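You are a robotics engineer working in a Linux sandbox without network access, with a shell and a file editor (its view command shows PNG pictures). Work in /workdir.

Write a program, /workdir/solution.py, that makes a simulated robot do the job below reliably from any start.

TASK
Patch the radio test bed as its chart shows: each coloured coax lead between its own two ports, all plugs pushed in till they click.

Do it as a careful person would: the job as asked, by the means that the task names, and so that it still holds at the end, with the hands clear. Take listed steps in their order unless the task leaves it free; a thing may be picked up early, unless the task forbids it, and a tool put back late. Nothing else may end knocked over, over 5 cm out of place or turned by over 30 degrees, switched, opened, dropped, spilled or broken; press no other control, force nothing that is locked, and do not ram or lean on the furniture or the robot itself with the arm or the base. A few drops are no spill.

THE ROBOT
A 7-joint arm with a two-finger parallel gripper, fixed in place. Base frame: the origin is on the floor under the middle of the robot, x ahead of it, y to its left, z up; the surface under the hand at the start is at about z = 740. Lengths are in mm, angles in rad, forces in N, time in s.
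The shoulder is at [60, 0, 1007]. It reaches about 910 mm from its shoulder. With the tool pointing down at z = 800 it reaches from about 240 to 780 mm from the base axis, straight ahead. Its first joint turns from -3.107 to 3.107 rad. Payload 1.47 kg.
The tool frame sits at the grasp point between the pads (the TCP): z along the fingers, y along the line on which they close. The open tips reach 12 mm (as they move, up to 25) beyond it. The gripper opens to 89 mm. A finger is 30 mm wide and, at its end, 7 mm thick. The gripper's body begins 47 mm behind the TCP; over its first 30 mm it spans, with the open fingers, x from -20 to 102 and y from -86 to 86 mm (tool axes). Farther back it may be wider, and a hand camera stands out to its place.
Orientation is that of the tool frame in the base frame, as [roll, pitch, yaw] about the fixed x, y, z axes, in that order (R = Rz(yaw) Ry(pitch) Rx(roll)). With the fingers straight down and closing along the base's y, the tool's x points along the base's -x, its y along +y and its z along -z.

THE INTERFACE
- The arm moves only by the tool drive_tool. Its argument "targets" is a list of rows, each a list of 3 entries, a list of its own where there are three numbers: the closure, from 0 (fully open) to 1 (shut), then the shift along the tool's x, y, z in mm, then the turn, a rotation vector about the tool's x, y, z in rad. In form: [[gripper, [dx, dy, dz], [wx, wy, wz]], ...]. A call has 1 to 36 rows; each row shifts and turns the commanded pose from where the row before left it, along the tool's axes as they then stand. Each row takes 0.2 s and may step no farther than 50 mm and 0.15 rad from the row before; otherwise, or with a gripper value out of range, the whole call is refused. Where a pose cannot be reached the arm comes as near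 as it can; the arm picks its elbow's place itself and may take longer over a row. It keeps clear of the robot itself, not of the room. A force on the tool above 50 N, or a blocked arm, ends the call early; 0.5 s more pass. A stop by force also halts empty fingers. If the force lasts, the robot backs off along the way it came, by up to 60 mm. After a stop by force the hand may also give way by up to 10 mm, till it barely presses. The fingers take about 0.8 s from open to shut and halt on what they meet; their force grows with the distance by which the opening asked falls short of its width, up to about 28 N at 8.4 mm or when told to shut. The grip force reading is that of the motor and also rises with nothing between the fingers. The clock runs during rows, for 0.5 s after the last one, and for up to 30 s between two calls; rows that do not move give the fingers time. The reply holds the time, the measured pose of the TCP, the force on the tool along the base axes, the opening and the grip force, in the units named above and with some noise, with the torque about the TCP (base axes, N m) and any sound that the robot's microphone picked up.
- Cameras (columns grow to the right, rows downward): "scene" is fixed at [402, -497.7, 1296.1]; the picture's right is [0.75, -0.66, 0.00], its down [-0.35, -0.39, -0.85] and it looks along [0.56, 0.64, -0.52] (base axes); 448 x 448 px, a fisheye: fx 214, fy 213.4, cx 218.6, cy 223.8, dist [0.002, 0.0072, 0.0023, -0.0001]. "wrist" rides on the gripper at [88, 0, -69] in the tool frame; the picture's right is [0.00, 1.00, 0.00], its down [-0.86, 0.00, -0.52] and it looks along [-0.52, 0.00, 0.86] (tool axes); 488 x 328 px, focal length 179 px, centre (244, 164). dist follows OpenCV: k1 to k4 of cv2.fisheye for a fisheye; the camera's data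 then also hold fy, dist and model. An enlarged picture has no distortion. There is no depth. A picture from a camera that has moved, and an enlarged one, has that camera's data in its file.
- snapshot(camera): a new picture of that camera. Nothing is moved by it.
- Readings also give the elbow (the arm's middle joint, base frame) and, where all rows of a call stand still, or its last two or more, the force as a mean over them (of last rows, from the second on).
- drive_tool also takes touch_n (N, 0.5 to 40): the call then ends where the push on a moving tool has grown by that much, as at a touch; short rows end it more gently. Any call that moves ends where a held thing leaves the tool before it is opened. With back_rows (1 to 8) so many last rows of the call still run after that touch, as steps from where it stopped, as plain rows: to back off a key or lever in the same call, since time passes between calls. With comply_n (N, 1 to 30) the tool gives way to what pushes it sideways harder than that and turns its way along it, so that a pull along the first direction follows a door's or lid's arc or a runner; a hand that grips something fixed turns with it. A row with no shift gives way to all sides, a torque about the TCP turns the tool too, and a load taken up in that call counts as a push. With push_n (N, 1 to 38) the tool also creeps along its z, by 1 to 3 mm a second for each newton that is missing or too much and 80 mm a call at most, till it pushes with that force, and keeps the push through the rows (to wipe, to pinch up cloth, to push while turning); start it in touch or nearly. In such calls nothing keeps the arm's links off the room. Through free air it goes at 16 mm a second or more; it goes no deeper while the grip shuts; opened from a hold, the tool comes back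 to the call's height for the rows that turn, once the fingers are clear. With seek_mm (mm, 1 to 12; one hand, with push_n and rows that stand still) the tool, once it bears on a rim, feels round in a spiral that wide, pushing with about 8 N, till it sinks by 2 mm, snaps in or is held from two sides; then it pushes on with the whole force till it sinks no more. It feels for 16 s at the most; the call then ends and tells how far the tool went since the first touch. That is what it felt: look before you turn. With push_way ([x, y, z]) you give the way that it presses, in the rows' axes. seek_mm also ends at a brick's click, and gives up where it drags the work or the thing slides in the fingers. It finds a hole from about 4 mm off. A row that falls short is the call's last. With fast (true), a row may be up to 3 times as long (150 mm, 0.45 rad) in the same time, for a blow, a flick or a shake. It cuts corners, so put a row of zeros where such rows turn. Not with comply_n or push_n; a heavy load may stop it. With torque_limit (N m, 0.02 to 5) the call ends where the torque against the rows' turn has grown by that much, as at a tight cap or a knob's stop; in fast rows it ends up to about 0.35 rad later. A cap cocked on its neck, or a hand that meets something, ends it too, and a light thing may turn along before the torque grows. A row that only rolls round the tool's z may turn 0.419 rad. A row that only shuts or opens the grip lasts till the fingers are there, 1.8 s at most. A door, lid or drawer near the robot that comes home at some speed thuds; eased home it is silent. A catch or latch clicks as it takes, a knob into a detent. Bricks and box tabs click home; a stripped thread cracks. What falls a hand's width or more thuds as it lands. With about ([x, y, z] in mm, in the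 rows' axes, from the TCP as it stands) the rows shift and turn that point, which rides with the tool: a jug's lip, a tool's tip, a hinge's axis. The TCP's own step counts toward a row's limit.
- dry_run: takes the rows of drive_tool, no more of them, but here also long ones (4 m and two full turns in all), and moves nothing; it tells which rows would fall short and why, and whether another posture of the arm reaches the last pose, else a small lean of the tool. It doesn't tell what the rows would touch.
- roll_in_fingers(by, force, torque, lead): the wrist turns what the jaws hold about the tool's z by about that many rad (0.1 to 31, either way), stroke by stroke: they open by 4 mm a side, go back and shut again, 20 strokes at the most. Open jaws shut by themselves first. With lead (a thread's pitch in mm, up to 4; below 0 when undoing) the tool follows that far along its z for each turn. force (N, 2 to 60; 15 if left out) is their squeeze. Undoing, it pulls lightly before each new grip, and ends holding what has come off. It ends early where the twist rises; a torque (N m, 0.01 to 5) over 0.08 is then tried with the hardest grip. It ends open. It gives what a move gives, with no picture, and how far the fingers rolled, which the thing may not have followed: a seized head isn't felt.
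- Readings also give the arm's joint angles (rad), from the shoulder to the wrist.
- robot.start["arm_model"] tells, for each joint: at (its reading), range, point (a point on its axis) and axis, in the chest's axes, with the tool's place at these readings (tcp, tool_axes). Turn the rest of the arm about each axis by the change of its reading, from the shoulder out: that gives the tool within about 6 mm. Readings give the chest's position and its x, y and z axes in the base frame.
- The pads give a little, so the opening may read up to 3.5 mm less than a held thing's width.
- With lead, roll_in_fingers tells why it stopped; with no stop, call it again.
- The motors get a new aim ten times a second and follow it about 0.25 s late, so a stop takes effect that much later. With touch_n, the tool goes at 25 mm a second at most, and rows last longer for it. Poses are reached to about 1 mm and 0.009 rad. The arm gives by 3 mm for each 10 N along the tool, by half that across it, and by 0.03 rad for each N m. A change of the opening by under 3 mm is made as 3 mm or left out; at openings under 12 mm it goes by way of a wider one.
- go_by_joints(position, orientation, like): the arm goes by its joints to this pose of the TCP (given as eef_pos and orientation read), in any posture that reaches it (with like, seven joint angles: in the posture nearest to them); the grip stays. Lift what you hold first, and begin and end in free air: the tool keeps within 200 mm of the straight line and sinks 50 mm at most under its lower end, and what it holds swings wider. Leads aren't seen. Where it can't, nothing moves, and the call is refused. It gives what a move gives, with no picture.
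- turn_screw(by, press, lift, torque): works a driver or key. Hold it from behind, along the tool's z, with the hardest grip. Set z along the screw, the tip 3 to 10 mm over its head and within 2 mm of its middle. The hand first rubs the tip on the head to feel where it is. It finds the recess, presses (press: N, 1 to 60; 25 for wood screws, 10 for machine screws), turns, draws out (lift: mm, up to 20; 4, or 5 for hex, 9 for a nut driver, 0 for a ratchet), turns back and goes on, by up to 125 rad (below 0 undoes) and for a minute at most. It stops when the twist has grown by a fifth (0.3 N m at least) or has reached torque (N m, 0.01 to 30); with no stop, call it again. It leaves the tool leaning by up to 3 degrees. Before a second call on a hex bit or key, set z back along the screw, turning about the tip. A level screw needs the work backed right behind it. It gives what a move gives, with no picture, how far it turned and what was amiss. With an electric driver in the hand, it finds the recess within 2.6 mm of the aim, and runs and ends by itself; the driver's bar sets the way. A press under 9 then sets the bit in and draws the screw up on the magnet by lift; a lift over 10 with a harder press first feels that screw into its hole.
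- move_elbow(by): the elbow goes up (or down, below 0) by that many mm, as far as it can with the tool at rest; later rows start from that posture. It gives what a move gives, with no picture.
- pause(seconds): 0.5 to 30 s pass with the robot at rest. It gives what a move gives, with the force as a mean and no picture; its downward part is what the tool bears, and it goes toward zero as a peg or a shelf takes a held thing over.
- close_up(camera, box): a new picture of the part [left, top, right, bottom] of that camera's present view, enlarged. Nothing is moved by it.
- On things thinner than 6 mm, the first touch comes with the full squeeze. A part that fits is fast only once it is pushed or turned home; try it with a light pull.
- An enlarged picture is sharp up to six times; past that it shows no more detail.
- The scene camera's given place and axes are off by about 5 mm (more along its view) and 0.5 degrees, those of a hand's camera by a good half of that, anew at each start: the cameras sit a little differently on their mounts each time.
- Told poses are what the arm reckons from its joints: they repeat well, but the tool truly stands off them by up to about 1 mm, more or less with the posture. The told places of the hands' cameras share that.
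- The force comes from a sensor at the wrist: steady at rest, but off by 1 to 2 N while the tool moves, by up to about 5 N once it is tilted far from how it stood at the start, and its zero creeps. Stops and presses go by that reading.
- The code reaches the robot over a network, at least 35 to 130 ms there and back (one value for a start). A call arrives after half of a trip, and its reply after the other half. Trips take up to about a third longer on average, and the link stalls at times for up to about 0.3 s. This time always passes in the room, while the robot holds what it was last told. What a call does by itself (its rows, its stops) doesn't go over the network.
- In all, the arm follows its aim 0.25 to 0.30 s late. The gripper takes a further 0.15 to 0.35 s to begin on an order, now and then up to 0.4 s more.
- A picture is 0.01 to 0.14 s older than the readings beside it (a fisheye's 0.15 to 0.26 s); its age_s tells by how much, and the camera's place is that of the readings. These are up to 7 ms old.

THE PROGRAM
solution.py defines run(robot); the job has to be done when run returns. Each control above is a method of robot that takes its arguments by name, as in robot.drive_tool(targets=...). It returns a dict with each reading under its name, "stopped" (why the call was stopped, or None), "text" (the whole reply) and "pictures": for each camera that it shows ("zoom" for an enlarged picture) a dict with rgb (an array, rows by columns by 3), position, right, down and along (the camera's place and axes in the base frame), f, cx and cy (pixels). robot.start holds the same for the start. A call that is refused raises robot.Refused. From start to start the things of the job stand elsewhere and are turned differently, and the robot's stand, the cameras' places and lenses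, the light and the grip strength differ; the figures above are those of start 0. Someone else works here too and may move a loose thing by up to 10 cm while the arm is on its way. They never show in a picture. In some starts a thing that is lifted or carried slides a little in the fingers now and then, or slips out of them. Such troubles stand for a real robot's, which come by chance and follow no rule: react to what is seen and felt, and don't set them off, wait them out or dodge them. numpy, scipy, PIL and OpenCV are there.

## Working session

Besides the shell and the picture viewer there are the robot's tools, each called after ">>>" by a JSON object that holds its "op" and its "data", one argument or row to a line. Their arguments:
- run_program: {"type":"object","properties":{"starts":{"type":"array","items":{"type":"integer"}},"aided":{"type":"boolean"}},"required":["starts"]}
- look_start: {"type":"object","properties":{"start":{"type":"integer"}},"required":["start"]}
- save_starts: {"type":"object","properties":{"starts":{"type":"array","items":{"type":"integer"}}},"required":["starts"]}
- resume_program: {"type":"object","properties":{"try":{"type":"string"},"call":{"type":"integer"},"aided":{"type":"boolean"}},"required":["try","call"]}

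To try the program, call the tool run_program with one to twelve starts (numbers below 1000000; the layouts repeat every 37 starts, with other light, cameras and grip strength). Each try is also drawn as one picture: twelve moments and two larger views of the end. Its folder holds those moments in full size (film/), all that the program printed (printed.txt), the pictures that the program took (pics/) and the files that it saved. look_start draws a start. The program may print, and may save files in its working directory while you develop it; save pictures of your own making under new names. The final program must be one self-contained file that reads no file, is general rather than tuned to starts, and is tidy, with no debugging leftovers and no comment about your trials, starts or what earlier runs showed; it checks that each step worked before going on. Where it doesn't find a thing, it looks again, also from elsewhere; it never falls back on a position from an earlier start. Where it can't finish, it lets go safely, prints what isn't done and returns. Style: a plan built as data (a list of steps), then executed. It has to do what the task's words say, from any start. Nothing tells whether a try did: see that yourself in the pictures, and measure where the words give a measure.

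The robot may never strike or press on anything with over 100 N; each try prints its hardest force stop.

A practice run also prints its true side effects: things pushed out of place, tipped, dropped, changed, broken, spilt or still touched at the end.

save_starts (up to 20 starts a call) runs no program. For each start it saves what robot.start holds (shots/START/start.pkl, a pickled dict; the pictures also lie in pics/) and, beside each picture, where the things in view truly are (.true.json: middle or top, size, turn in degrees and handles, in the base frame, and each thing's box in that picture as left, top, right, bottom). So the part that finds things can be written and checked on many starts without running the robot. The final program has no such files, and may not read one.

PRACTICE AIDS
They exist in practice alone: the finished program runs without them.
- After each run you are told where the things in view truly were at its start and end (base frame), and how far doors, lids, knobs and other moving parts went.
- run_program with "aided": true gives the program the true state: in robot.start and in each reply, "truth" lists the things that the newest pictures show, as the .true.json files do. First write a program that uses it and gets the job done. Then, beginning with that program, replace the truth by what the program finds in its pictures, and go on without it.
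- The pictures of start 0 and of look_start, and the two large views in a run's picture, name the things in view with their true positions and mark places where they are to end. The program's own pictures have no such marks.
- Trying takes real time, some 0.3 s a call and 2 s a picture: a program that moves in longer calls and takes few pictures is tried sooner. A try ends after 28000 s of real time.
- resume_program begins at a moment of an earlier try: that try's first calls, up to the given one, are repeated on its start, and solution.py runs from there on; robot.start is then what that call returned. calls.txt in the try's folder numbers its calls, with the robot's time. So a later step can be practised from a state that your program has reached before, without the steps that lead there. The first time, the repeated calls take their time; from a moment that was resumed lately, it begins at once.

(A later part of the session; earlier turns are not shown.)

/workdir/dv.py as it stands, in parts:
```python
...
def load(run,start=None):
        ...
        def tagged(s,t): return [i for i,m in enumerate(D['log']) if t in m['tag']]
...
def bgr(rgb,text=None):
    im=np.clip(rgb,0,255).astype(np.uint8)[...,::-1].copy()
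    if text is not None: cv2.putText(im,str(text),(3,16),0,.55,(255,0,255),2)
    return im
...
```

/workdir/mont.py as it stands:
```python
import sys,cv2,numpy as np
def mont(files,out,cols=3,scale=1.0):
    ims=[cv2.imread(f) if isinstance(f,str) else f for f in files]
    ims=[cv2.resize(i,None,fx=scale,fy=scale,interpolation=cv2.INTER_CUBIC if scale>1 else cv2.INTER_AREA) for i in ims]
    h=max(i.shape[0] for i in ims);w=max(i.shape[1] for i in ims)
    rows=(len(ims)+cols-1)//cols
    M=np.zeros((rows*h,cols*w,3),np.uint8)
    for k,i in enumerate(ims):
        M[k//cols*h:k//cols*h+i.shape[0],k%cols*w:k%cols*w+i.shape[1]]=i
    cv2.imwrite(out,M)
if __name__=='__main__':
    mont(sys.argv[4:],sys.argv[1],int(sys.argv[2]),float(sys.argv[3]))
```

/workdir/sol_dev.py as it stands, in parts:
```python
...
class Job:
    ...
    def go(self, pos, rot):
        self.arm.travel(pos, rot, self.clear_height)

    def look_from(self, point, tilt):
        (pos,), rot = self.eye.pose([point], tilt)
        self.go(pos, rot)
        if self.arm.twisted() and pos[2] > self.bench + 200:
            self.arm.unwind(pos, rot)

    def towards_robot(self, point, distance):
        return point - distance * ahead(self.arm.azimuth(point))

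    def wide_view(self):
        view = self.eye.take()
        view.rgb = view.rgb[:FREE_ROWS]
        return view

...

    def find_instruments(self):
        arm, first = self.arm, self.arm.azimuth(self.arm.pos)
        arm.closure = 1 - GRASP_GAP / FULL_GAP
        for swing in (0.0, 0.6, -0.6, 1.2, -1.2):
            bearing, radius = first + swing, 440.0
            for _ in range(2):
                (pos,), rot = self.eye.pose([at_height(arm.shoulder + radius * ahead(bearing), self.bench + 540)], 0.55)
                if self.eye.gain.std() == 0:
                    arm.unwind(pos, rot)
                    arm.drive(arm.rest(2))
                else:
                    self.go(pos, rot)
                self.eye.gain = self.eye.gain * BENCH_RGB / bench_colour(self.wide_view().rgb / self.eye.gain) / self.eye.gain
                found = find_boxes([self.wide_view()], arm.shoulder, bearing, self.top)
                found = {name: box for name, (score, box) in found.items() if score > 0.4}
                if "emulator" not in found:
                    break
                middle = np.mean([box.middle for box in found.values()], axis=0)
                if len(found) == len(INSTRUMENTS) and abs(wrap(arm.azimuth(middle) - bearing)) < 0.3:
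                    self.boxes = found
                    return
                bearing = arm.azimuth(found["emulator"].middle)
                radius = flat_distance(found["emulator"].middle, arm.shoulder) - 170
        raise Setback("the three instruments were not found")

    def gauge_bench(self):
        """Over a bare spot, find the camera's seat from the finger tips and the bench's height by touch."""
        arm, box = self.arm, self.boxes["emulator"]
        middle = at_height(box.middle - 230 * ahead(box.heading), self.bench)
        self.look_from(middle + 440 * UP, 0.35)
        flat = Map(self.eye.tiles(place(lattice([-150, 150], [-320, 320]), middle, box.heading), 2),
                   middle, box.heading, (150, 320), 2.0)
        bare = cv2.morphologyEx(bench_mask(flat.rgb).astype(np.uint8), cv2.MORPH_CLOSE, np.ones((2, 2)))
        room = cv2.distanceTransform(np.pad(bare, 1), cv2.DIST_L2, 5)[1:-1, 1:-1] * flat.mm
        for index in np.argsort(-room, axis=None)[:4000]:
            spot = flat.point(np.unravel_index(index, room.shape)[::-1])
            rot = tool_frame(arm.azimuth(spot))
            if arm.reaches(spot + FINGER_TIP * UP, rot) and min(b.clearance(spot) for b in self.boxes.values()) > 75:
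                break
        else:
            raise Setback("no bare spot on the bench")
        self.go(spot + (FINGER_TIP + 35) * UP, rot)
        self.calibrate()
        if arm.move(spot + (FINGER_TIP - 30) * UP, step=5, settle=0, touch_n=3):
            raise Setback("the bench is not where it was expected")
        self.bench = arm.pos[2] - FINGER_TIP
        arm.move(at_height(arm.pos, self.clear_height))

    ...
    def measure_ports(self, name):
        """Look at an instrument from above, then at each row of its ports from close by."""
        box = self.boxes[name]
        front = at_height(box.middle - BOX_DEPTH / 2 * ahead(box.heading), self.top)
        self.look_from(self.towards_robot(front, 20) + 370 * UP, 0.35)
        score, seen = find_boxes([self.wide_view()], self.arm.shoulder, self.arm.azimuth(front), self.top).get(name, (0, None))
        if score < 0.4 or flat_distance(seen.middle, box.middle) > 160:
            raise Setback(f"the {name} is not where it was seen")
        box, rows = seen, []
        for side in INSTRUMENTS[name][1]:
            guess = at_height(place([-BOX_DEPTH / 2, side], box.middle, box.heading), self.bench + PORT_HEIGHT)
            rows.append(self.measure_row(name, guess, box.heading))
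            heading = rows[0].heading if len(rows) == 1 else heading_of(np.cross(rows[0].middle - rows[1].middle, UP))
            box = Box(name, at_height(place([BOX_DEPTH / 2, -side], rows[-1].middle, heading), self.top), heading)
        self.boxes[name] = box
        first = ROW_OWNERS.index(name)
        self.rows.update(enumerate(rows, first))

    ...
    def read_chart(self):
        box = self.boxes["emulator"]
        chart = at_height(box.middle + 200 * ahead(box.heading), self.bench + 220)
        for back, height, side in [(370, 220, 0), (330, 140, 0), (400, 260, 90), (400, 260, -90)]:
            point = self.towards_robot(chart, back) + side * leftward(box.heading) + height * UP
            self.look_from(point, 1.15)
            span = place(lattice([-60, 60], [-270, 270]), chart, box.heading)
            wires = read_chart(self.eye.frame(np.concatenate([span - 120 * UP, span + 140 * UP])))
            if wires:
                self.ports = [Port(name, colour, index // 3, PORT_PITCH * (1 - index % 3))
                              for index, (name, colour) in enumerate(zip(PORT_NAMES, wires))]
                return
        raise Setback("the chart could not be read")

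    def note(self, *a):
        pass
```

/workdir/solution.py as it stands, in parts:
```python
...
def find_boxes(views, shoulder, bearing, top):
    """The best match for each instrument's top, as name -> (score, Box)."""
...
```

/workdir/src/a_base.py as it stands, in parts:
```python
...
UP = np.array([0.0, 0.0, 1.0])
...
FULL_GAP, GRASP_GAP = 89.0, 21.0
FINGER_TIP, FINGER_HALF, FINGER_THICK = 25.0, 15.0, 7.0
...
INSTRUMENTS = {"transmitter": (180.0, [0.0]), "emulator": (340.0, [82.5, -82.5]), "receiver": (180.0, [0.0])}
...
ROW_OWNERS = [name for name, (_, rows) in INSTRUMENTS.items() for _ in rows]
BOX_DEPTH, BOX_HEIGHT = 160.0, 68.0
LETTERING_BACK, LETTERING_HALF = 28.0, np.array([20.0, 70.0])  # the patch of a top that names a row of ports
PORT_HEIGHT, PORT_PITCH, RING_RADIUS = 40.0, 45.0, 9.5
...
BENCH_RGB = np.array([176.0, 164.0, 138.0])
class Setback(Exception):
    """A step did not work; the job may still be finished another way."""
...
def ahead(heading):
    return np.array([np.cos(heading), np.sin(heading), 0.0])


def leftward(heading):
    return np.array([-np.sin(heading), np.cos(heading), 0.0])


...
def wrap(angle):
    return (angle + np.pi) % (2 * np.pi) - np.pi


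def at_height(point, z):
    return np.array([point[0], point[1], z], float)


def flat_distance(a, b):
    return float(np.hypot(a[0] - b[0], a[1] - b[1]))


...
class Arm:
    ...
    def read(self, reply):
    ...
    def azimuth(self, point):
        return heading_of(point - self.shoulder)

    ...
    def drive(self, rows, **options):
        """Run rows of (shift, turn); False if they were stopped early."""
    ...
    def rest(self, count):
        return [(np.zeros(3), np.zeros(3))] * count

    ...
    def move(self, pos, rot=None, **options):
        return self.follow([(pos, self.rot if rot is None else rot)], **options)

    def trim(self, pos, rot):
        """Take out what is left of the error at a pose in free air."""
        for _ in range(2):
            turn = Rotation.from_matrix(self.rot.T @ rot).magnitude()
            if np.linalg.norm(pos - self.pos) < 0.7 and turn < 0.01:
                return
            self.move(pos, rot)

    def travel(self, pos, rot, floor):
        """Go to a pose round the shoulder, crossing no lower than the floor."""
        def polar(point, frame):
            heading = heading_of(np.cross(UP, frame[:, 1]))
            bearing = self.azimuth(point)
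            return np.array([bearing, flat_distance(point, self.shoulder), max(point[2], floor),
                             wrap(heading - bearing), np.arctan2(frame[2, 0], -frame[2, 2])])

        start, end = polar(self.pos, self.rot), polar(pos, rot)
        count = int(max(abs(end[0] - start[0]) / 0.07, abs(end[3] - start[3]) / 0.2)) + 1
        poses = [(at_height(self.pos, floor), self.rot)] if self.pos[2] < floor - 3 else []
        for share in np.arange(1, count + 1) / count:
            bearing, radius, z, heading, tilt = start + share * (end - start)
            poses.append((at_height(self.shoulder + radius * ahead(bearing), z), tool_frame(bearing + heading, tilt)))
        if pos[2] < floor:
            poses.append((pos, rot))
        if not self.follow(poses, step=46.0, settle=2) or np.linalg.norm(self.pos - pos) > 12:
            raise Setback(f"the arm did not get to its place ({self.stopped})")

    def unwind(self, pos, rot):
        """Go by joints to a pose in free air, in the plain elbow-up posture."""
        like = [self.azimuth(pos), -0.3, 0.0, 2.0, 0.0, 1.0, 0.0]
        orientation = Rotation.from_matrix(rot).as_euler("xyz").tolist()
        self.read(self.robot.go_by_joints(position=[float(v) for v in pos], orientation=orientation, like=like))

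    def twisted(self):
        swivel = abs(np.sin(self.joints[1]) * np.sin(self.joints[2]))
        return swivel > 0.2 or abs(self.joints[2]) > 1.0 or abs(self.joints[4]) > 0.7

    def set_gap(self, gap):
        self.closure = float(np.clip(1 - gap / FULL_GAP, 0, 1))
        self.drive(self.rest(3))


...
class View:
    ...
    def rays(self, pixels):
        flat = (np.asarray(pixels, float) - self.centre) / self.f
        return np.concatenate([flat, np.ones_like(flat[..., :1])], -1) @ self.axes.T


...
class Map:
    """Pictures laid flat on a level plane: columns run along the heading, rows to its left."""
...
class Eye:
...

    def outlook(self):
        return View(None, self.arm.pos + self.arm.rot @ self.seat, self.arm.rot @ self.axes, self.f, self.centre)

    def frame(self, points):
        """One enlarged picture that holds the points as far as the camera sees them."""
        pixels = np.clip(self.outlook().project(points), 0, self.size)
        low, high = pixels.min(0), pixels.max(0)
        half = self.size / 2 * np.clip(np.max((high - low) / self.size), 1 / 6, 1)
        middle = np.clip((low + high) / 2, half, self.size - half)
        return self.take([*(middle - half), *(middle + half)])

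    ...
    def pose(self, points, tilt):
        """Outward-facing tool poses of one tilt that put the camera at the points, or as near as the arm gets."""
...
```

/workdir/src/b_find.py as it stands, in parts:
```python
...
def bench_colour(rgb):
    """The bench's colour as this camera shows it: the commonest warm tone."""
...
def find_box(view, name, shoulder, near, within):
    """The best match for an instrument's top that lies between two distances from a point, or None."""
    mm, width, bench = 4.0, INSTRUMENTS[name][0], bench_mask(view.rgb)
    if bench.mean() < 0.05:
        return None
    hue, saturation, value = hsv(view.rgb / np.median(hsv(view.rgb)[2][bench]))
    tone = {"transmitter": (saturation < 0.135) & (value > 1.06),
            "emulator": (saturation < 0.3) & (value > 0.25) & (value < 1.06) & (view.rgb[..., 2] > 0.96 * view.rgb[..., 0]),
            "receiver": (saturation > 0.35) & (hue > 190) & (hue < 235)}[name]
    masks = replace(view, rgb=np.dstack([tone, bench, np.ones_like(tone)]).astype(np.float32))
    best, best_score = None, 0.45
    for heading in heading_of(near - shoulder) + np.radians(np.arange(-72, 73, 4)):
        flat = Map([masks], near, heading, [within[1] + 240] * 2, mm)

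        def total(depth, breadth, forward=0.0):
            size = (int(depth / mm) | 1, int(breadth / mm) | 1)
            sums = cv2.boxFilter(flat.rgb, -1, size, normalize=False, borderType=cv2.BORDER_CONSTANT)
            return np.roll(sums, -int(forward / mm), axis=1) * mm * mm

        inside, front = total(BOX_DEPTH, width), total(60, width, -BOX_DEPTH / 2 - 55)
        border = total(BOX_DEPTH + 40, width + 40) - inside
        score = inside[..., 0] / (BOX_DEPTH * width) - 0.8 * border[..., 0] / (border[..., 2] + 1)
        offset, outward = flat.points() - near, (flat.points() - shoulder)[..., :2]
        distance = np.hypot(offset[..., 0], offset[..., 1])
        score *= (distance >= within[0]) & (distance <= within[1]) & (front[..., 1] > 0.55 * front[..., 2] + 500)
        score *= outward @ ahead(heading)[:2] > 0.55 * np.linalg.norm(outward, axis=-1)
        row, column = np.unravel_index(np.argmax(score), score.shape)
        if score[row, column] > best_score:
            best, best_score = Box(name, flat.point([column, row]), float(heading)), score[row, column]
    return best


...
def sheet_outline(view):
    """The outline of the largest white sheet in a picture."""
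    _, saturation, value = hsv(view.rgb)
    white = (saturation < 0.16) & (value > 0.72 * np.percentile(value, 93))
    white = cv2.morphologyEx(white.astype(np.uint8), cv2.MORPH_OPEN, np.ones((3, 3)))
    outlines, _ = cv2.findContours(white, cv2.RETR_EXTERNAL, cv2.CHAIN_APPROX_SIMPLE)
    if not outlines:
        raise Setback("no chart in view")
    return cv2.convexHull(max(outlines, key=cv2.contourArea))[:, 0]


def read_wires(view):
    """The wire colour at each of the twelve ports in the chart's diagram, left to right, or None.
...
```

```bash
cd /workdir && python3 - <<'EOF'
import re
s=open('src/d_job.py').read()
a=s.index('    def find_instruments(self):'); b=s.index('    def gauge_bench(self):')
s=s[:a]+'''    def find_instruments(self):
        """From high up, find the blue receiver, then the instruments that stand in line to its left."""
        arm, first = self.arm, self.arm.azimuth(self.arm.pos)
        arm.set_gap(GRASP_GAP)
        for swing in (-0.5, -1.1, 0.0, -1.7, 0.4):
            target = at_height(arm.shoulder + 620 * ahead(min(first + swing, 1.9)), self.top)
            for _ in range(4):
                (pos,), rot = self.eye.pose([self.towards_robot(target, 230) + 470 * UP], 0.55)
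                arm.unwind(pos, rot)
                arm.drive(arm.rest(2))
                view = self.eye.balance(self.wide_view())
                found, near, within = {}, target, 650
                for name in reversed(INSTRUMENTS):
                    box = find_box(view, name, arm.shoulder, near, within)
                    if box is None:
                        break
                    found[name] = box
                    near, within = box.middle + BOX_SPACING * leftward(box.heading), 175
                self.note(found)
                if not found:
                    break
                middle = found["emulator"].middle if "emulator" in found else near
                if len(found) == len(INSTRUMENTS) and flat_distance(middle, target) < 150:
                    self.boxes = found
                    return
                target = middle if flat_distance(middle, target) > 60 else near
        raise Setback("the three instruments were not found")

'''+s[b:]
s=s.replace('''        score, seen = find_boxes([self.wide_view()], self.arm.shoulder, self.arm.azimuth(front), self.top).get(name, (0, None))
        if score < 0.4 or flat_distance(seen.middle, box.middle) > 160:
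            raise Setback(f"the {name} is not where it was seen")
        box, rows = seen, []
''','''        box, rows = find_box(self.wide_view(), name, self.arm.shoulder, box.middle, 130), []
        if box is None:
            raise Setback(f"the {name} is not where it was seen")
''')
s=s.replace('''            wires = read_chart(self.eye.frame(np.concatenate([span - 120 * UP, span + 140 * UP])))
''','''            view = self.eye.frame(np.concatenate([span - 120 * UP, span + 140 * UP]))
            outline = sheet_outline(view)
            upper = np.minimum(outline, [np.inf, np.mean([outline[:, 1].min(), outline[:, 1].max()])])
            wires = read_wires(self.eye.frame(view.position + view.rays(upper)))
''')
open('src/d_job.py','w').write(s)
s=open('src/a_base.py').read()
s=s.replace("BOX_DEPTH, BOX_HEIGHT = 160.0, 68.0\n","BOX_DEPTH, BOX_HEIGHT, BOX_SPACING = 160.0, 68.0, 300.0\n")
s=s.replace('''    def outlook(self):''','''    def balance(self, view):
        """Set the colour balance by the bench in a picture, and give that picture anew."""
        change = BENCH_RGB / bench_colour(view.rgb / self.gain) / self.gain
        self.gain = self.gain * change
        return replace(view, rgb=(view.rgb * change).astype(np.float32))

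    def outlook(self):''')
open('src/a_base.py','w').write(s)
s=open('src/b_find.py').read()
s=s.replace('that lies between two distances from a point, or None.','within a distance of a point, or None.')
s=s.replace("[within[1] + 240] * 2","[within + 240] * 2").replace("(distance >= within[0]) & (distance <= within[1]) & ","(distance <= within) & ")
open('src/b_find.py','w').write(s)
EOF
cat > build.sh <<'EOF'
#!/bin/bash
cd /workdir
cat src/a_base.py src/b_find.py src/c_leads.py src/d_job.py > sol_dev.py
cat sol_dev.py ${1:-exp.py} src/z_dev.py > solution.py
python3 -c "import ast;ast.parse(open('solution.py').read())"
EOF
chmod +x build.sh; touch src/c_leads.py; ./build.sh; grep -n "go_by_joints" -r src | head
```

```text
src/a_base.py:186:        self.read(self.robot.go_by_joints(position=[float(v) for v in pos], orientation=orientation, like=like))
```

>>> {"op": "run_program", "data": {
  "starts": [1,2,6,7,8,21]
}}

```text
start 1: the program ran to its end; ended at 80 s after 70 calls; force stops 0; side effects: none; picture: runs/010_start1/film.png
truly, at the start (base frame, mm): red coax lead middle [225.0, 544.0, 743.0]; red coax plug middle [152.0, 705.0, 746.0], turned -4.0 degrees; red coax plug middle [387.0, 470.0, 746.0], turned -86.0 degrees; yellow coax lead middle [176.0, 409.0, 743.0]; yellow coax plug middle [89.0, 556.0, 746.0], turned 1.0 degrees; yellow coax plug middle [345.0, 345.0, 746.0], turned -80.0 degrees; blue coax lead middle [148.0, 515.0, 743.0]; blue coax plug middle [88.0, 683.0, 746.0], turned -9.0 degrees; blue coax plug middle [300.0, 428.0, 746.0], turned -91.0 degrees; green coax lead middle [671.0, 203.0, 743.0]; green coax plug middle [543.0, 326.0, 746.0], turned 18.0 degrees; green coax plug middle [848.0, 195.0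, 746.0], turned -64.0 degrees; orange coax lead middle [452.0, 139.0, 743.0]; orange coax plug middle [384.0, 303.0, 746.0], turned -7.0 degrees; orange coax plug middle [610.0, 59.0, 746.0], turned -88.0 degrees; purple coax lead middle [361.0, 182.0, 744.0]
truly, at the end (base frame, mm): red coax lead middle [225.0, 544.0, 743.0]; red coax plug middle [152.0, 705.0, 746.0], turned -4.0 degrees; red coax plug middle [387.0, 470.0, 746.0], turned -86.0 degrees; yellow coax lead middle [176.0, 409.0, 743.0]; yellow coax plug middle [89.0, 556.0, 746.0], turned 1.0 degrees; yellow coax plug middle [345.0, 345.0, 746.0], turned -80.0 degrees; blue coax lead middle [148.0, 515.0, 743.0]; blue coax plug middle [88.0, 683.0, 746.0], turned -9.0 degrees; blue coax plug middle [300.0, 428.0, 746.0], turned -91.0 degrees; green coax lead middle [671.0, 203.0, 743.0]; green coax plug middle [543.0, 326.0, 746.0], turned 18.0 degrees; green coax plug middle [848.0, 195.0, 746.0], turned -64.0 degrees; orange coax lead middle [452.0, 139.0, 743.0]; orange coax plug middle [384.0, 303.0, 746.0], turned -7.0 degrees; orange coax plug middle [610.0, 59.0, 746.0], turned -88.0 degrees; purple coax lead middle [361.0, 182.0, 744.0]

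start 2: the program ran to its end; ended at 2 s after 2 calls; force stops 0; side effects: none; picture: runs/010_start2/film.png
truly, at the start (base frame, mm): red coax lead middle [397.0, 285.0, 743.0]; red coax plug middle [443.0, 122.0, 746.0], turned -128.0 degrees; yellow coax lead middle [247.0, 269.0, 743.0]; yellow coax plug middle [289.0, 97.0, 746.0], turned -138.0 degrees; blue coax lead middle [406.0, 317.0, 745.0]; blue coax plug middle [472.0, 147.0, 746.0], turned -135.0 degrees; green coax lead middle [301.0, -104.0, 745.0]; green coax plug middle [347.0, 62.0, 746.0], turned -46.0 degrees; green coax plug middle [394.0, -247.0, 747.0], turned -114.0 degrees; orange coax lead middle [380.0, -279.0, 743.0]; orange coax plug middle [437.0, -111.0, 746.0], turned -47.0 degrees; orange coax plug middle [447.0, -443.0, 746.0], turned -129.0 degrees; purple coax lead middle [320.0, -184.0, 743.0]; purple coax plug middle [387.0, -20.0, 746.0], turned -48.0 degrees; purple coax plug middle [384.0, -343.0, 747.0], turned -125.0 degrees; channel emulator middle [600.0, 55.0, 774.0], turned -85.0 degrees
truly, at the end (base frame, mm): red coax lead middle [397.0, 285.0, 743.0]; red coax plug middle [443.0, 122.0, 746.0], turned -128.0 degrees; yellow coax lead middle [247.0, 269.0, 743.0]; yellow coax plug middle [289.0, 97.0, 746.0], turned -138.0 degrees; blue coax lead middle [406.0, 317.0, 745.0]; blue coax plug middle [472.0, 147.0, 746.0], turned -135.0 degrees; green coax lead middle [301.0, -104.0, 745.0]; green coax plug middle [347.0, 62.0, 746.0], turned -46.0 degrees; green coax plug middle [394.0, -247.0, 747.0], turned -114.0 degrees; orange coax lead middle [380.0, -279.0, 743.0]; orange coax plug middle [437.0, -111.0, 746.0], turned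 -47.0 degrees; orange coax plug middle [447.0, -443.0, 746.0], turned -129.0 degrees; purple coax lead middle [320.0, -184.0, 743.0]; purple coax plug middle [387.0, -20.0, 746.0], turned -48.0 degrees; purple coax plug middle [384.0, -343.0, 747.0], turned -125.0 degrees; channel emulator middle [600.0, 55.0, 774.0], turned -85.0 degrees
  File "solution.py", line 560, in find_instruments
    arm.unwind(pos, rot)
    ~~~~~~~~~~^^^^^^^^^^
  File "solution.py", line 186, in unwind
    self.read(self.robot.go_by_joints(position=[float(v) for v in pos], orientation=orientation, like=like))
              ~~~~~~~~~~~~~~~~~~~~~~~^^^^^^^^^^^^^^^^^^^^^^^^^^^^^^^^^^^^^^^^^^^^^^^^^^^^^^^^^^^^^^^^^^^^^^
           ~~~~~~~~~~~~^^
Refused: it found no way there; nothing moved

start 6: the program ran to its end; ended at 67 s after 61 calls; force stops 0; side effects: none; picture: runs/010_start6/film.png
truly, at the start (base frame, mm): red coax lead middle [288.0, 464.0, 744.0]; red coax plug middle [239.0, 631.0, 746.0], turned -15.0 degrees; red coax plug middle [441.0, 373.0, 746.0], turned -96.0 degrees; yellow coax lead middle [203.0, 362.0, 743.0]; yellow coax plug middle [108.0, 512.0, 746.0], turned 4.0 degrees; yellow coax plug middle [373.0, 311.0, 746.0], turned -78.0 degrees; blue coax lead middle [231.0, 552.0, 743.0]; blue coax plug middle [160.0, 712.0, 746.0], turned -4.0 degrees; blue coax plug middle [392.0, 484.0, 746.0], turned -85.0 degrees; green coax lead middle [579.0, 191.0, 743.0]; green coax plug middle [506.0, 352.0, 746.0], turned -4.0 degrees; green coax plug middle [740.0, 117.0, 746.0], turned -86.0 degrees; orange coax lead middle [482.0, 100.0, 743.0]; orange coax plug middle [414.0, 263.0, 746.0], turned -6.0 degrees; orange coax plug middle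 [641.0, 22.0, 746.0], turned -88.0 degrees; purple coax lead middle [617.0, 149.0, 745.0]
truly, at the end (base frame, mm): red coax lead middle [288.0, 464.0, 744.0]; red coax plug middle [239.0, 631.0, 746.0], turned -15.0 degrees; red coax plug middle [441.0, 373.0, 746.0], turned -96.0 degrees; yellow coax lead middle [203.0, 362.0, 743.0]; yellow coax plug middle [108.0, 512.0, 746.0], turned 4.0 degrees; yellow coax plug middle [373.0, 311.0, 746.0], turned -78.0 degrees; blue coax lead middle [231.0, 552.0, 743.0]; blue coax plug middle [160.0, 712.0, 746.0], turned -4.0 degrees; blue coax plug middle [392.0, 484.0, 746.0], turned -85.0 degrees; green coax lead middle [579.0, 191.0, 743.0]; green coax plug middle [506.0, 352.0, 746.0], turned -4.0 degrees; green coax plug middle [740.0, 117.0, 746.0], turned -86.0 degrees; orange coax lead middle [482.0, 100.0, 743.0]; orange coax plug middle [414.0, 263.0, 746.0], turned -6.0 degrees; orange coax plug middle [641.0, 22.0, 746.0], turned -88.0 degrees; purple coax lead middle [617.0, 149.0, 745.0]

start 7: the program ran to its end; ended at 68 s after 61 calls; force stops 0; side effects: none; picture: runs/010_start7/film.png
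truly, at the start (base frame, mm): red coax lead middle [155.0, 473.0, 743.0]; red coax plug middle [81.0, 634.0, 746.0], turned -4.0 degrees; red coax plug middle [316.0, 400.0, 746.0], turned -86.0 degrees; yellow coax lead middle [109.0, 339.0, 743.0]; yellow coax plug middle [4.0, 482.0, 746.0], turned 8.0 degrees; yellow coax plug middle [282.0, 300.0, 746.0], turned -74.0 degrees; blue coax lead middle [81.0, 437.0, 743.0]; blue coax plug middle [11.0, 599.0, 746.0], turned -5.0 degrees; blue coax plug middle [241.0, 360.0, 746.0], turned -87.0 degrees; green coax lead middle [473.0, 155.0, 743.0]; green coax plug middle [400.0, 316.0, 746.0], turned -4.0 degrees; green coax plug middle [634.0, 81.0, 746.0], turned -86.0 degrees; orange coax lead middle [394.0, 82.0, 743.0]; orange coax plug middle [326.0, 245.0, 746.0], turned -6.0 degrees; orange coax plug middle [554.0, 4.0, 746.0], turned -88.0 degrees; purple coax lead middle [438.0, 119.0, 743.0]
truly, at the end (base frame, mm): red coax lead middle [155.0, 473.0, 743.0]; red coax plug middle [81.0, 634.0, 746.0], turned -4.0 degrees; red coax plug middle [316.0, 400.0, 746.0], turned -86.0 degrees; yellow coax lead middle [109.0, 339.0, 743.0]; yellow coax plug middle [4.0, 482.0, 746.0], turned 8.0 degrees; yellow coax plug middle [282.0, 300.0, 746.0], turned -74.0 degrees; blue coax lead middle [81.0, 437.0, 743.0]; blue coax plug middle [11.0, 599.0, 746.0], turned -5.0 degrees; blue coax plug middle [241.0, 360.0, 746.0], turned -87.0 degrees; green coax lead middle [473.0, 155.0, 743.0]; green coax plug middle [400.0, 316.0, 746.0], turned -4.0 degrees; green coax plug middle [634.0, 81.0, 746.0], turned -86.0 degrees; orange coax lead middle [394.0, 82.0, 743.0]; orange coax plug middle [326.0,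 245.0, 746.0], turned -6.0 degrees; orange coax plug middle [554.0, 4.0, 746.0], turned -88.0 degrees; purple coax lead middle [438.0, 119.0, 743.0]

start 8: the program ran to its end; ended at 2 s after 2 calls; force stops 0; side effects: none; picture: runs/010_start8/film.png
truly, at the start (base frame, mm): red coax lead middle [404.0, 127.0, 745.0]; red coax plug middle [484.0, 284.0, 746.0], turned -54.0 degrees; red coax plug middle [454.0, -39.0, 746.0], turned -131.0 degrees; yellow coax lead middle [400.0, 223.0, 743.0]; yellow coax plug middle [472.0, 386.0, 746.0], turned -51.0 degrees; yellow coax plug middle [453.0, 54.0, 746.0], turned -136.0 degrees; blue coax lead middle [313.0, 149.0, 743.0]; blue coax plug middle [374.0, 315.0, 746.0], turned -49.0 degrees; blue coax plug middle [376.0, -17.0, 746.0], turned -131.0 degrees; green coax lead middle [448.0, -367.0, 743.0]; green coax plug middle [499.0, -197.0, 746.0], turned -45.0 degrees; green coax plug middle [520.0, -529.0, 746.0], turned -127.0 degrees; orange coax lead middle [266.0, -234.0, 743.0]; orange coax plug middle [377.0, -94.0, 746.0], turned -65.0 degrees; orange coax plug middle [272.0, -411.0, 746.0], turned -148.0 degrees; purple coax lead middle [246.0, -288.0, 744.0]
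truly, at the end (base frame, mm): red coax lead middle [404.0, 127.0, 745.0]; red coax plug middle [484.0, 284.0, 746.0], turned -54.0 degrees; red coax plug middle [454.0, -39.0, 746.0], turned -131.0 degrees; yellow coax lead middle [400.0, 223.0, 743.0]; yellow coax plug middle [472.0, 386.0, 746.0], turned -51.0 degrees; yellow coax plug middle [453.0, 54.0, 746.0], turned -136.0 degrees; blue coax lead middle [313.0, 149.0, 743.0]; blue coax plug middle [374.0, 315.0, 746.0], turned -49.0 degrees; blue coax plug middle [376.0, -17.0, 746.0], turned -131.0 degrees; green coax lead middle [448.0, -367.0, 743.0]; green coax plug middle [499.0, -197.0, 746.0], turned -45.0 degrees; green coax plug middle [520.0, -529.0, 746.0], turned -127.0 degrees; orange coax lead middle [266.0, -234.0, 743.0]; orange coax plug middle [377.0, -94.0, 746.0], turned -65.0 degrees; orange coax plug middle [272.0, -411.0, 746.0], turned -148.0 degrees; purple coax lead middle [246.0, -288.0, 744.0]
  File "solution.py", line 560, in find_instruments
    arm.unwind(pos, rot)
    ~~~~~~~~~~^^^^^^^^^^
  File "solution.py", line 186, in unwind
    self.read(self.robot.go_by_joints(position=[float(v) for v in pos], orientation=orientation, like=like))
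              ~~~~~~~~~~~~~~~~~~~~~~~^^^^^^^^^^^^^^^^^^^^^^^^^^^^^^^^^^^^^^^^^^^^^^^^^^^^^^^^^^^^^^^^^^^^^^
           ~~~~~~~~~~~~^^
Refused: it found no way there; nothing moved

start 21: the program ran to its end; ended at 67 s after 59 calls; force stops 0; side effects: none; picture: runs/010_start21/film.png
truly, at the start (base frame, mm): red coax lead middle [279.0, 564.0, 743.0]; red coax plug middle [258.0, 740.0, 746.0], turned -22.0 degrees; red coax plug middle [411.0, 445.0, 746.0], turned -104.0 degrees; yellow coax lead middle [229.0, 309.0, 743.0]; yellow coax plug middle [147.0, 470.0, 746.0], turned 0.0 degrees; yellow coax plug middle [390.0, 219.0, 747.0], turned -98.0 degrees; blue coax lead middle [261.0, 438.0, 743.0]; blue coax plug middle [187.0, 599.0, 746.0], turned -4.0 degrees; blue coax plug middle [422.0, 364.0, 746.0], turned -86.0 degrees; green coax lead middle [468.0, 149.0, 745.0]; green coax plug middle [348.0, 281.0, 747.0], turned 12.0 degrees; green coax plug middle [646.0, 115.0, 746.0], turned -77.0 degrees; orange coax lead middle [544.0, 84.0, 743.0]; orange coax plug middle [470.0, 245.0, 746.0], turned -4.0 degrees; orange coax plug middle [705.0, 11.0, 746.0], turned -86.0 degrees; purple coax lead middle [725.0, 155.0, 743.0]
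truly, at the end (base frame, mm): red coax lead middle [279.0, 564.0, 743.0]; red coax plug middle [258.0, 740.0, 746.0], turned -22.0 degrees; red coax plug middle [411.0, 445.0, 746.0], turned -104.0 degrees; yellow coax lead middle [229.0, 309.0, 743.0]; yellow coax plug middle [147.0, 470.0, 746.0], turned 0.0 degrees; blue coax lead middle [261.0, 438.0, 743.0]; blue coax plug middle [187.0, 599.0, 746.0], turned -4.0 degrees; green coax lead middle [468.0, 149.0, 745.0]; orange coax lead middle [544.0, 84.0, 743.0]; orange coax plug middle [705.0, 11.0, 746.0], turned -86.0 degrees; purple coax lead middle [725.0, 155.0, 743.0]; purple coax plug middle [619.0, 297.0, 746.0], turned 8.0 degrees; purple coax plug middle [898.0, 117.0, 746.0], turned -74.0 degrees; channel emulator middle [617.0, 468.0, 774.0], turned -44.0 degrees; receiver middle [817.0, 232.0, 774.0], turned -54.0 degrees
Traceback (most recent call last):
  File "solution.py", line 717, in run
    _run(robot)
    ~~~~^^^^^^^
  File "solution.py", line 680, in run
    job.read_chart(); note([p.colour for p in job.ports])
    ~~~~~~~~~~~~~~^^
  File "solution.py", line 666, in read_chart
    raise Setback("the chart could not be read")
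<run_path>.Setback: the chart could not be read
```

```bash
cd /workdir && python3 - <<'EOF'
import pickle,numpy as np
for s in range(24):
    d=pickle.load(open(f'shots/{s}/start.pkl','rb'))
    print(s,d['eef_pos'],np.round(d['orientation'],2),np.round(d['joint angles'],2))
EOF
cat runs/010_start2/calls.txt | cut -c1-300; cut -c1-200 runs/010_start21/notes.txt; grep -v "^ " runs/010_start1/notes.txt | cut -c1-250; python3 dv.py 10 21 4 0.7 "range(-8,0)"
```

```text
0 [-3.4, 365.8, 1106.1] [-3.14  0.    3.14] [ 1.74 -0.35  0.    2.    0.    1.5  -1.4 ]
1 [340.2, 116.4, 1054.4] [3.14 0.   3.14] [ 1.05 -0.7  -0.47  2.32 -0.3   1.47 -2.43]
2 [454.2, -88.6, 1034.9] [ 3.14  0.   -3.14] [-0.72 -0.28  0.44  2.11  0.12  1.29  2.81]
3 [115.9, 337.0, 1058.2] [-3.14  0.   -3.14] [ 1.4  -0.47  0.    2.22  0.    1.38 -1.74]
4 [153.0, 481.7, 1078.9] [3.14 0.   3.14] [ 1.38  0.04  0.    1.67  0.    1.43 -1.76]
5 [516.5, 60.6, 1029.8] [-3.14  0.   -3.14] [ 1.71 -0.48 -1.33  1.91 -0.48  1.38 -2.63]
6 [-8.1, 484.4, 1017.4] [ 3.14  0.   -3.14] [ 1.7   0.04  0.01  1.85 -0.    1.25 -1.43]
7 [377.5, 103.7, 1115.8] [-3.14  0.   -3.14] [ 1.24 -0.63 -0.62  2.04 -0.35  1.64 -2.44]
8 [437.2, -150.7, 1023.1] [-3.14 -0.   -3.14] [-0.72 -0.26  0.3   2.13  0.08  1.25  2.69]
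9 [50.3, 477.7, 1023.4] [ 3.14  0.   -3.14] [ 1.59 -0.    0.    1.88  0.    1.26 -1.55]
10 [462.1, 22.9, 1020.1] [ 3.14  0.   -3.14] [ 0.86 -0.34 -0.7   2.15 -0.23  1.27 -2.89]
11 [452.5, 93.4, 1076.6] [-3.14  0.   -3.14] [ 1.56 -0.6  -0.99  1.96 -0.49  1.54 -2.46]
12 [448.9, 113.2, 1007.3] [3.14 0.   3.14] [ 1.02 -0.31 -0.66  2.17 -0.2   1.22 -2.69]
13 [24.9, 506.1, 1057.3] [ 3.14  0.   -3.14] [ 1.64  0.1   0.    1.67  0.    1.38 -1.5 ]
14 [275.2, 344.1, 1072.4] [3.14 0.   3.14] [ 1.   -0.25  0.01  2.    0.    1.39 -2.13]
15 [423.6, 324.9, 1039.9] [ 3.14  0.   -3.14] [ 0.69  0.03  0.04  1.8  -0.    1.32 -2.41]
16 [417.9, 198.2, 1012.0] [ 3.14 -0.   -3.14] [ 1.13 -0.27 -0.56  2.15 -0.15  1.23 -2.51]
17 [184.0, 394.9, 1110.4] [-3.14  0.   -3.14] [ 1.23 -0.21  0.03  1.85  0.01  1.5  -1.88]
18 [-47.3, 462.4, 1102.0] [-3.14  0.   -3.14] [ 1.79 -0.01  0.01  1.66  0.    1.48 -1.34]
19 [34.5, 475.8, 1015.2] [ 3.14  0.   -3.14] [ 1.62 -0.    0.    1.91  0.    1.24 -1.52]
20 [175.7, 349.8, 1054.1] [ 3.14  0.   -3.14] [ 1.21 -0.38  0.03  2.16  0.01  1.35 -1.9 ]
21 [354.4, 156.2, 1070.9] [-3.14  0.    3.14] [ 1.07 -0.56 -0.44  2.2  -0.23  1.46 -2.42]
22 [386.0, 255.4, 1058.2] [3.14 0.   3.14] [ 0.73 -0.22 -0.06  2.01 -0.01  1.35 -2.47]
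23 [72.8, 481.3, 1110.9] [-3.14  0.   -3.14] [ 1.51  0.02  0.04  1.6   0.    1.52 -1.6 ]
1 2.2 s drive_tool
[1 t6] {'receiver': Box(name='receiver', middle=array([805.52595862, 223.48768997, 808.        ]), heading=0.616122513787678), 'emulator': Box(name='emulator', middle=array([613.17530959, 447.74737154
[2 t13] {'receiver': Box(name='receiver', middle=array([807.80656443, 232.43672471, 808.        ]), heading=0.6106412023454612), 'emulator': Box(name='emulator', middle=array([615.67665329, 464.527605
[2 t13] {'receiver': Box(name='receiver', middle=array([807.80656443, 232.43672471, 808.        ]), heading=0.6106412023454612), 'emulator': Box(name='emulator', middle=array([615.67665329, 464.527605
[5 t27] bench 739.900 seat [87.02, -2.16, -75.04] [1.27, -1.99, -4.67]
[10 t37] transmitter [332.01, 583.1, 779.9] 0.792 1.000
[14 t45] emulator [501.51, 465.27, 779.9] 0.814 1.000
[17 t48] emulator [621.08, 351.71, 779.9] 0.814 1.000
[21 t55] receiver [751.12, 183.9, 779.9] 0.625 1.000
[22 t57] {'receiver': Box(name='receiver', middle=array([815.97988165, 230.73641301, 807.9       ]), heading=np.float64(0.6254237075832564)), 'emulator': Box(name='emulator', middle=array([616.3467163
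[30 t67] Traceback (most recent call last):
  File "solution.py", line 717, in run
    _run(robot)
    ~~~~^^^^^^^
  File "solution.py", line 680, in run
    job.read_chart(); note([p.colour for p in job.ports])
    ~~~~~~~~~~~~~~^^
  File "solution.py", line 666, in read_chart
    raise Setback("the chart could not be read")
<run_path>.Setback: the chart could not be read

[30 t67] real time 47.078
[1 t7] {'receiver': Box(name='receiver', middle=array([735.53689893, 317.1433763 , 808.        ]), heading=0.8014240068085037), 'emulator': Box(name='emulator', middle=array([591.04737945, 452.65781359, 808.        ]), heading=0.5729129118974059)}
[2 t13] {'receiver': Box(name='receiver', middle=array([736.86797248, 321.14220749, 808.        ]), heading=0.7757842796835085), 'emulator': Box(name='emulator', middle=array([534.64480473, 526.23599774, 808.        ]), heading=0.7141475553685998), '
[2 t13] {'receiver': Box(name='receiver', middle=array([736.86797248, 321.14220749, 808.        ]), heading=0.7757842796835085), 'emulator': Box(name='emulator', middle=array([534.64480473, 526.23599774, 808.        ]), heading=0.7141475553685998), '
[5 t28] bench 741.800 seat [84.55, 0.09, -65.46] [-1.81, 0.04, 5.62]
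[10 t40] transmitter [285.46, 673.68, 781.8] 1.137 1.000
[14 t48] emulator [421.5, 535.94, 781.8] 0.702 1.000
[17 t52] emulator [527.93, 409.72, 781.8] 0.702 1.000
[21 t59] receiver [682.88, 263.15, 781.8] 0.787 1.000
[22 t61] {'receiver': Box(name='receiver', middle=array([739.35147949, 319.81432075, 809.8       ]), heading=np.float64(0.7871252137884975)), 'emulator': Box(name='emulator', middle=array([535.90427638, 524.36212598, 809.8       ]), heading=0.7005597
[30 t73] ['red', 'yellow', 'blue', 'yellow', 'red', 'blue', 'green', 'orange', 'purple', 'purple', 'green', 'orange']
[34 t76] group [274.68, 501.41, 741.8] 0.920
[38 t80] group [509.82, 248.32, 741.8] 0.745
[38 t80] real time 52.550
```

View /workdir/v/a.png

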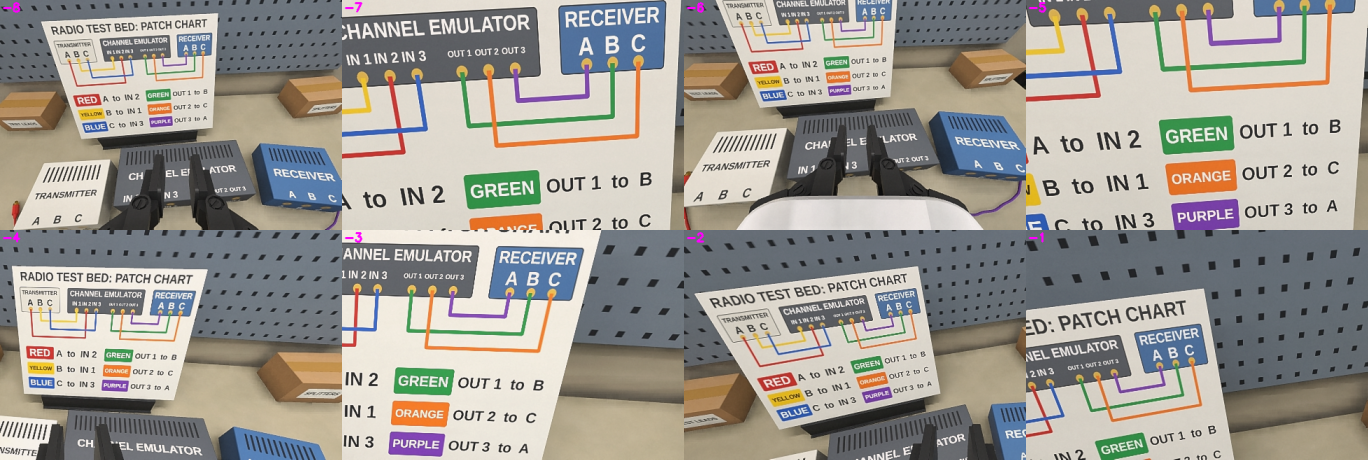

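```bash
cd /workdir && python3 - <<'EOF'
s=open('src/b_find.py').read()
s=s.replace('''    white = cv2.morphologyEx(white.astype(np.uint8), cv2.MORPH_OPEN, np.ones((3, 3)))
''','''    white = cv2.morphologyEx(white.astype(np.uint8), cv2.MORPH_CLOSE, np.ones((7, 7)))
    white = cv2.morphologyEx(white, cv2.MORPH_OPEN, np.ones((3, 3)))
''')
open('src/b_find.py','w').write(s)
s=open('src/a_base.py').read()
s=s.replace('''        start, end = polar(self.pos, self.rot), polar(pos, rot)
''','''        start, end = polar(self.pos, self.rot), polar(pos, rot)
        start[3] = wrap(start[3] + self.joints[6]) - self.joints[6]
''')
s=s.replace('''        """Go by joints to a pose in free air, in the plain elbow-up posture."""
        like = [self.azimuth(pos), -0.3, 0.0, 2.0, 0.0, 1.0, 0.0]
        orientation = Rotation.from_matrix(rot).as_euler("xyz").tolist()
        self.read(self.robot.go_by_joints(position=[float(v) for v in pos], orientation=orientation, like=like))
''','''        """Go by joints to a pose in free air, in the plain elbow-up posture; False if there is no such way."""
        like = [self.azimuth(pos), -0.3, 0.0, 2.0, 0.0, 1.0, 0.0]
        orientation = Rotation.from_matrix(rot).as_euler("xyz").tolist()
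        try:
            self.read(self.robot.go_by_joints(position=[float(v) for v in pos], orientation=orientation, like=like))
        except self.robot.Refused:
            return False
        return self.drive(self.rest(2))
''')
open('src/a_base.py','w').write(s)
s=open('src/d_job.py').read()
s=s.replace('''        (pos,), rot = self.eye.pose([point], tilt)
        self.go(pos, rot)
        if self.arm.twisted() and pos[2] > self.bench + 200:
            self.arm.unwind(pos, rot)
''','''        arm = self.arm
        (pos,), rot = self.eye.pose([point], tilt)
        high = pos[2] > self.bench + 200
        if not (high and arm.twisted() and arm.pos[2] > self.bench + 200 and arm.unwind(pos, rot)):
            self.go(pos, rot)
        if high and arm.twisted():
            arm.unwind(pos, rot)
''')
s=s.replace('''        for swing in (-0.5, -1.1, 0.0, -1.7, 0.4):
            target = at_height(arm.shoulder + 620 * ahead(min(first + swing, 1.9)), self.top)
            for _ in range(4):
                (pos,), rot = self.eye.pose([self.towards_robot(target, 230) + 470 * UP], 0.55)
                arm.unwind(pos, rot)
                arm.drive(arm.rest(2))
''','''        for bearing in (first / 2, first / 2 + 0.6, first / 2 - 0.6, first, first / 2 - 1.2):
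            target = at_height(arm.shoulder + 620 * ahead(bearing), self.top)
            for _ in range(4):
                self.look_from(self.towards_robot(target, 230) + 470 * UP, 0.55)
''')
s=s.replace('''        if arm.move(spot + (FINGER_TIP - 30) * UP, step=5, settle=0, touch_n=3):
            raise Setback("the bench is not where it was expected")
        self.bench = arm.pos[2] - FINGER_TIP
''','''        if not arm.touch(-65 * UP):
            raise Setback("the bench is not where it was expected")
        self.bench = arm.pos[2] - FINGER_TIP
''')
open('src/d_job.py','w').write(s)
s=open('src/a_base.py').read()
s=s.replace('''    def trim(self, pos, rot):''','''    def shift(self, offset, settle=3):
        """Shift the commanded pose by a short step of the base frame."""
        return self.drive([(self.rot.T @ offset, np.zeros(3))] + self.rest(settle))

    def touch(self, way):
        """Go along a way till the tool bears lightly on something; False if it meets nothing."""
        self.drive(self.rest(3))
        free, direction = self.force, way / np.linalg.norm(way)
        if self.move(self.pos + way, step=5, settle=0, touch_n=3):
            return False
        for _ in range(5):
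            self.shift(0.8 * direction)
            if (free - self.force) @ direction > 1.5:
                return True
        return False

    def trim(self, pos, rot):''')
open('src/a_base.py','w').write(s)
EOF
./build.sh; cat > t2.py <<'EOF'
from dv import *
from sol_dev import *
import re
def groups(run,s):
    L=load(run,s); N=open(L.dir+'/notes.txt').read()
    G=re.findall(r'\[(\d+) t\d+\] group (\[.*\]) (\S+)',N); out=[]
    T=[i for i in L.tagged('run/tiles')]
    prev=-1
    for n,m,h in G:
        idx=[i for i in T if prev<=i<int(n)]; prev=int(n)
        out.append(([L[i] for i in idx],np.array(eval(m)),float(h)))
    return L,out
if __name__=='__main__':
    ims=[]
    for s in (1,6,7):
        L,G=groups(10,s)
        for V,m,h in G:
            M=Map(V,m+5*UP,h,(220,330),1.0)
            ims.append(bgr(np.rot90(M.rgb)[:,::-1],s))
    mont(ims,'v/a.png',2,1)
EOF
python3 t2.py
```

```text
(no output)
```

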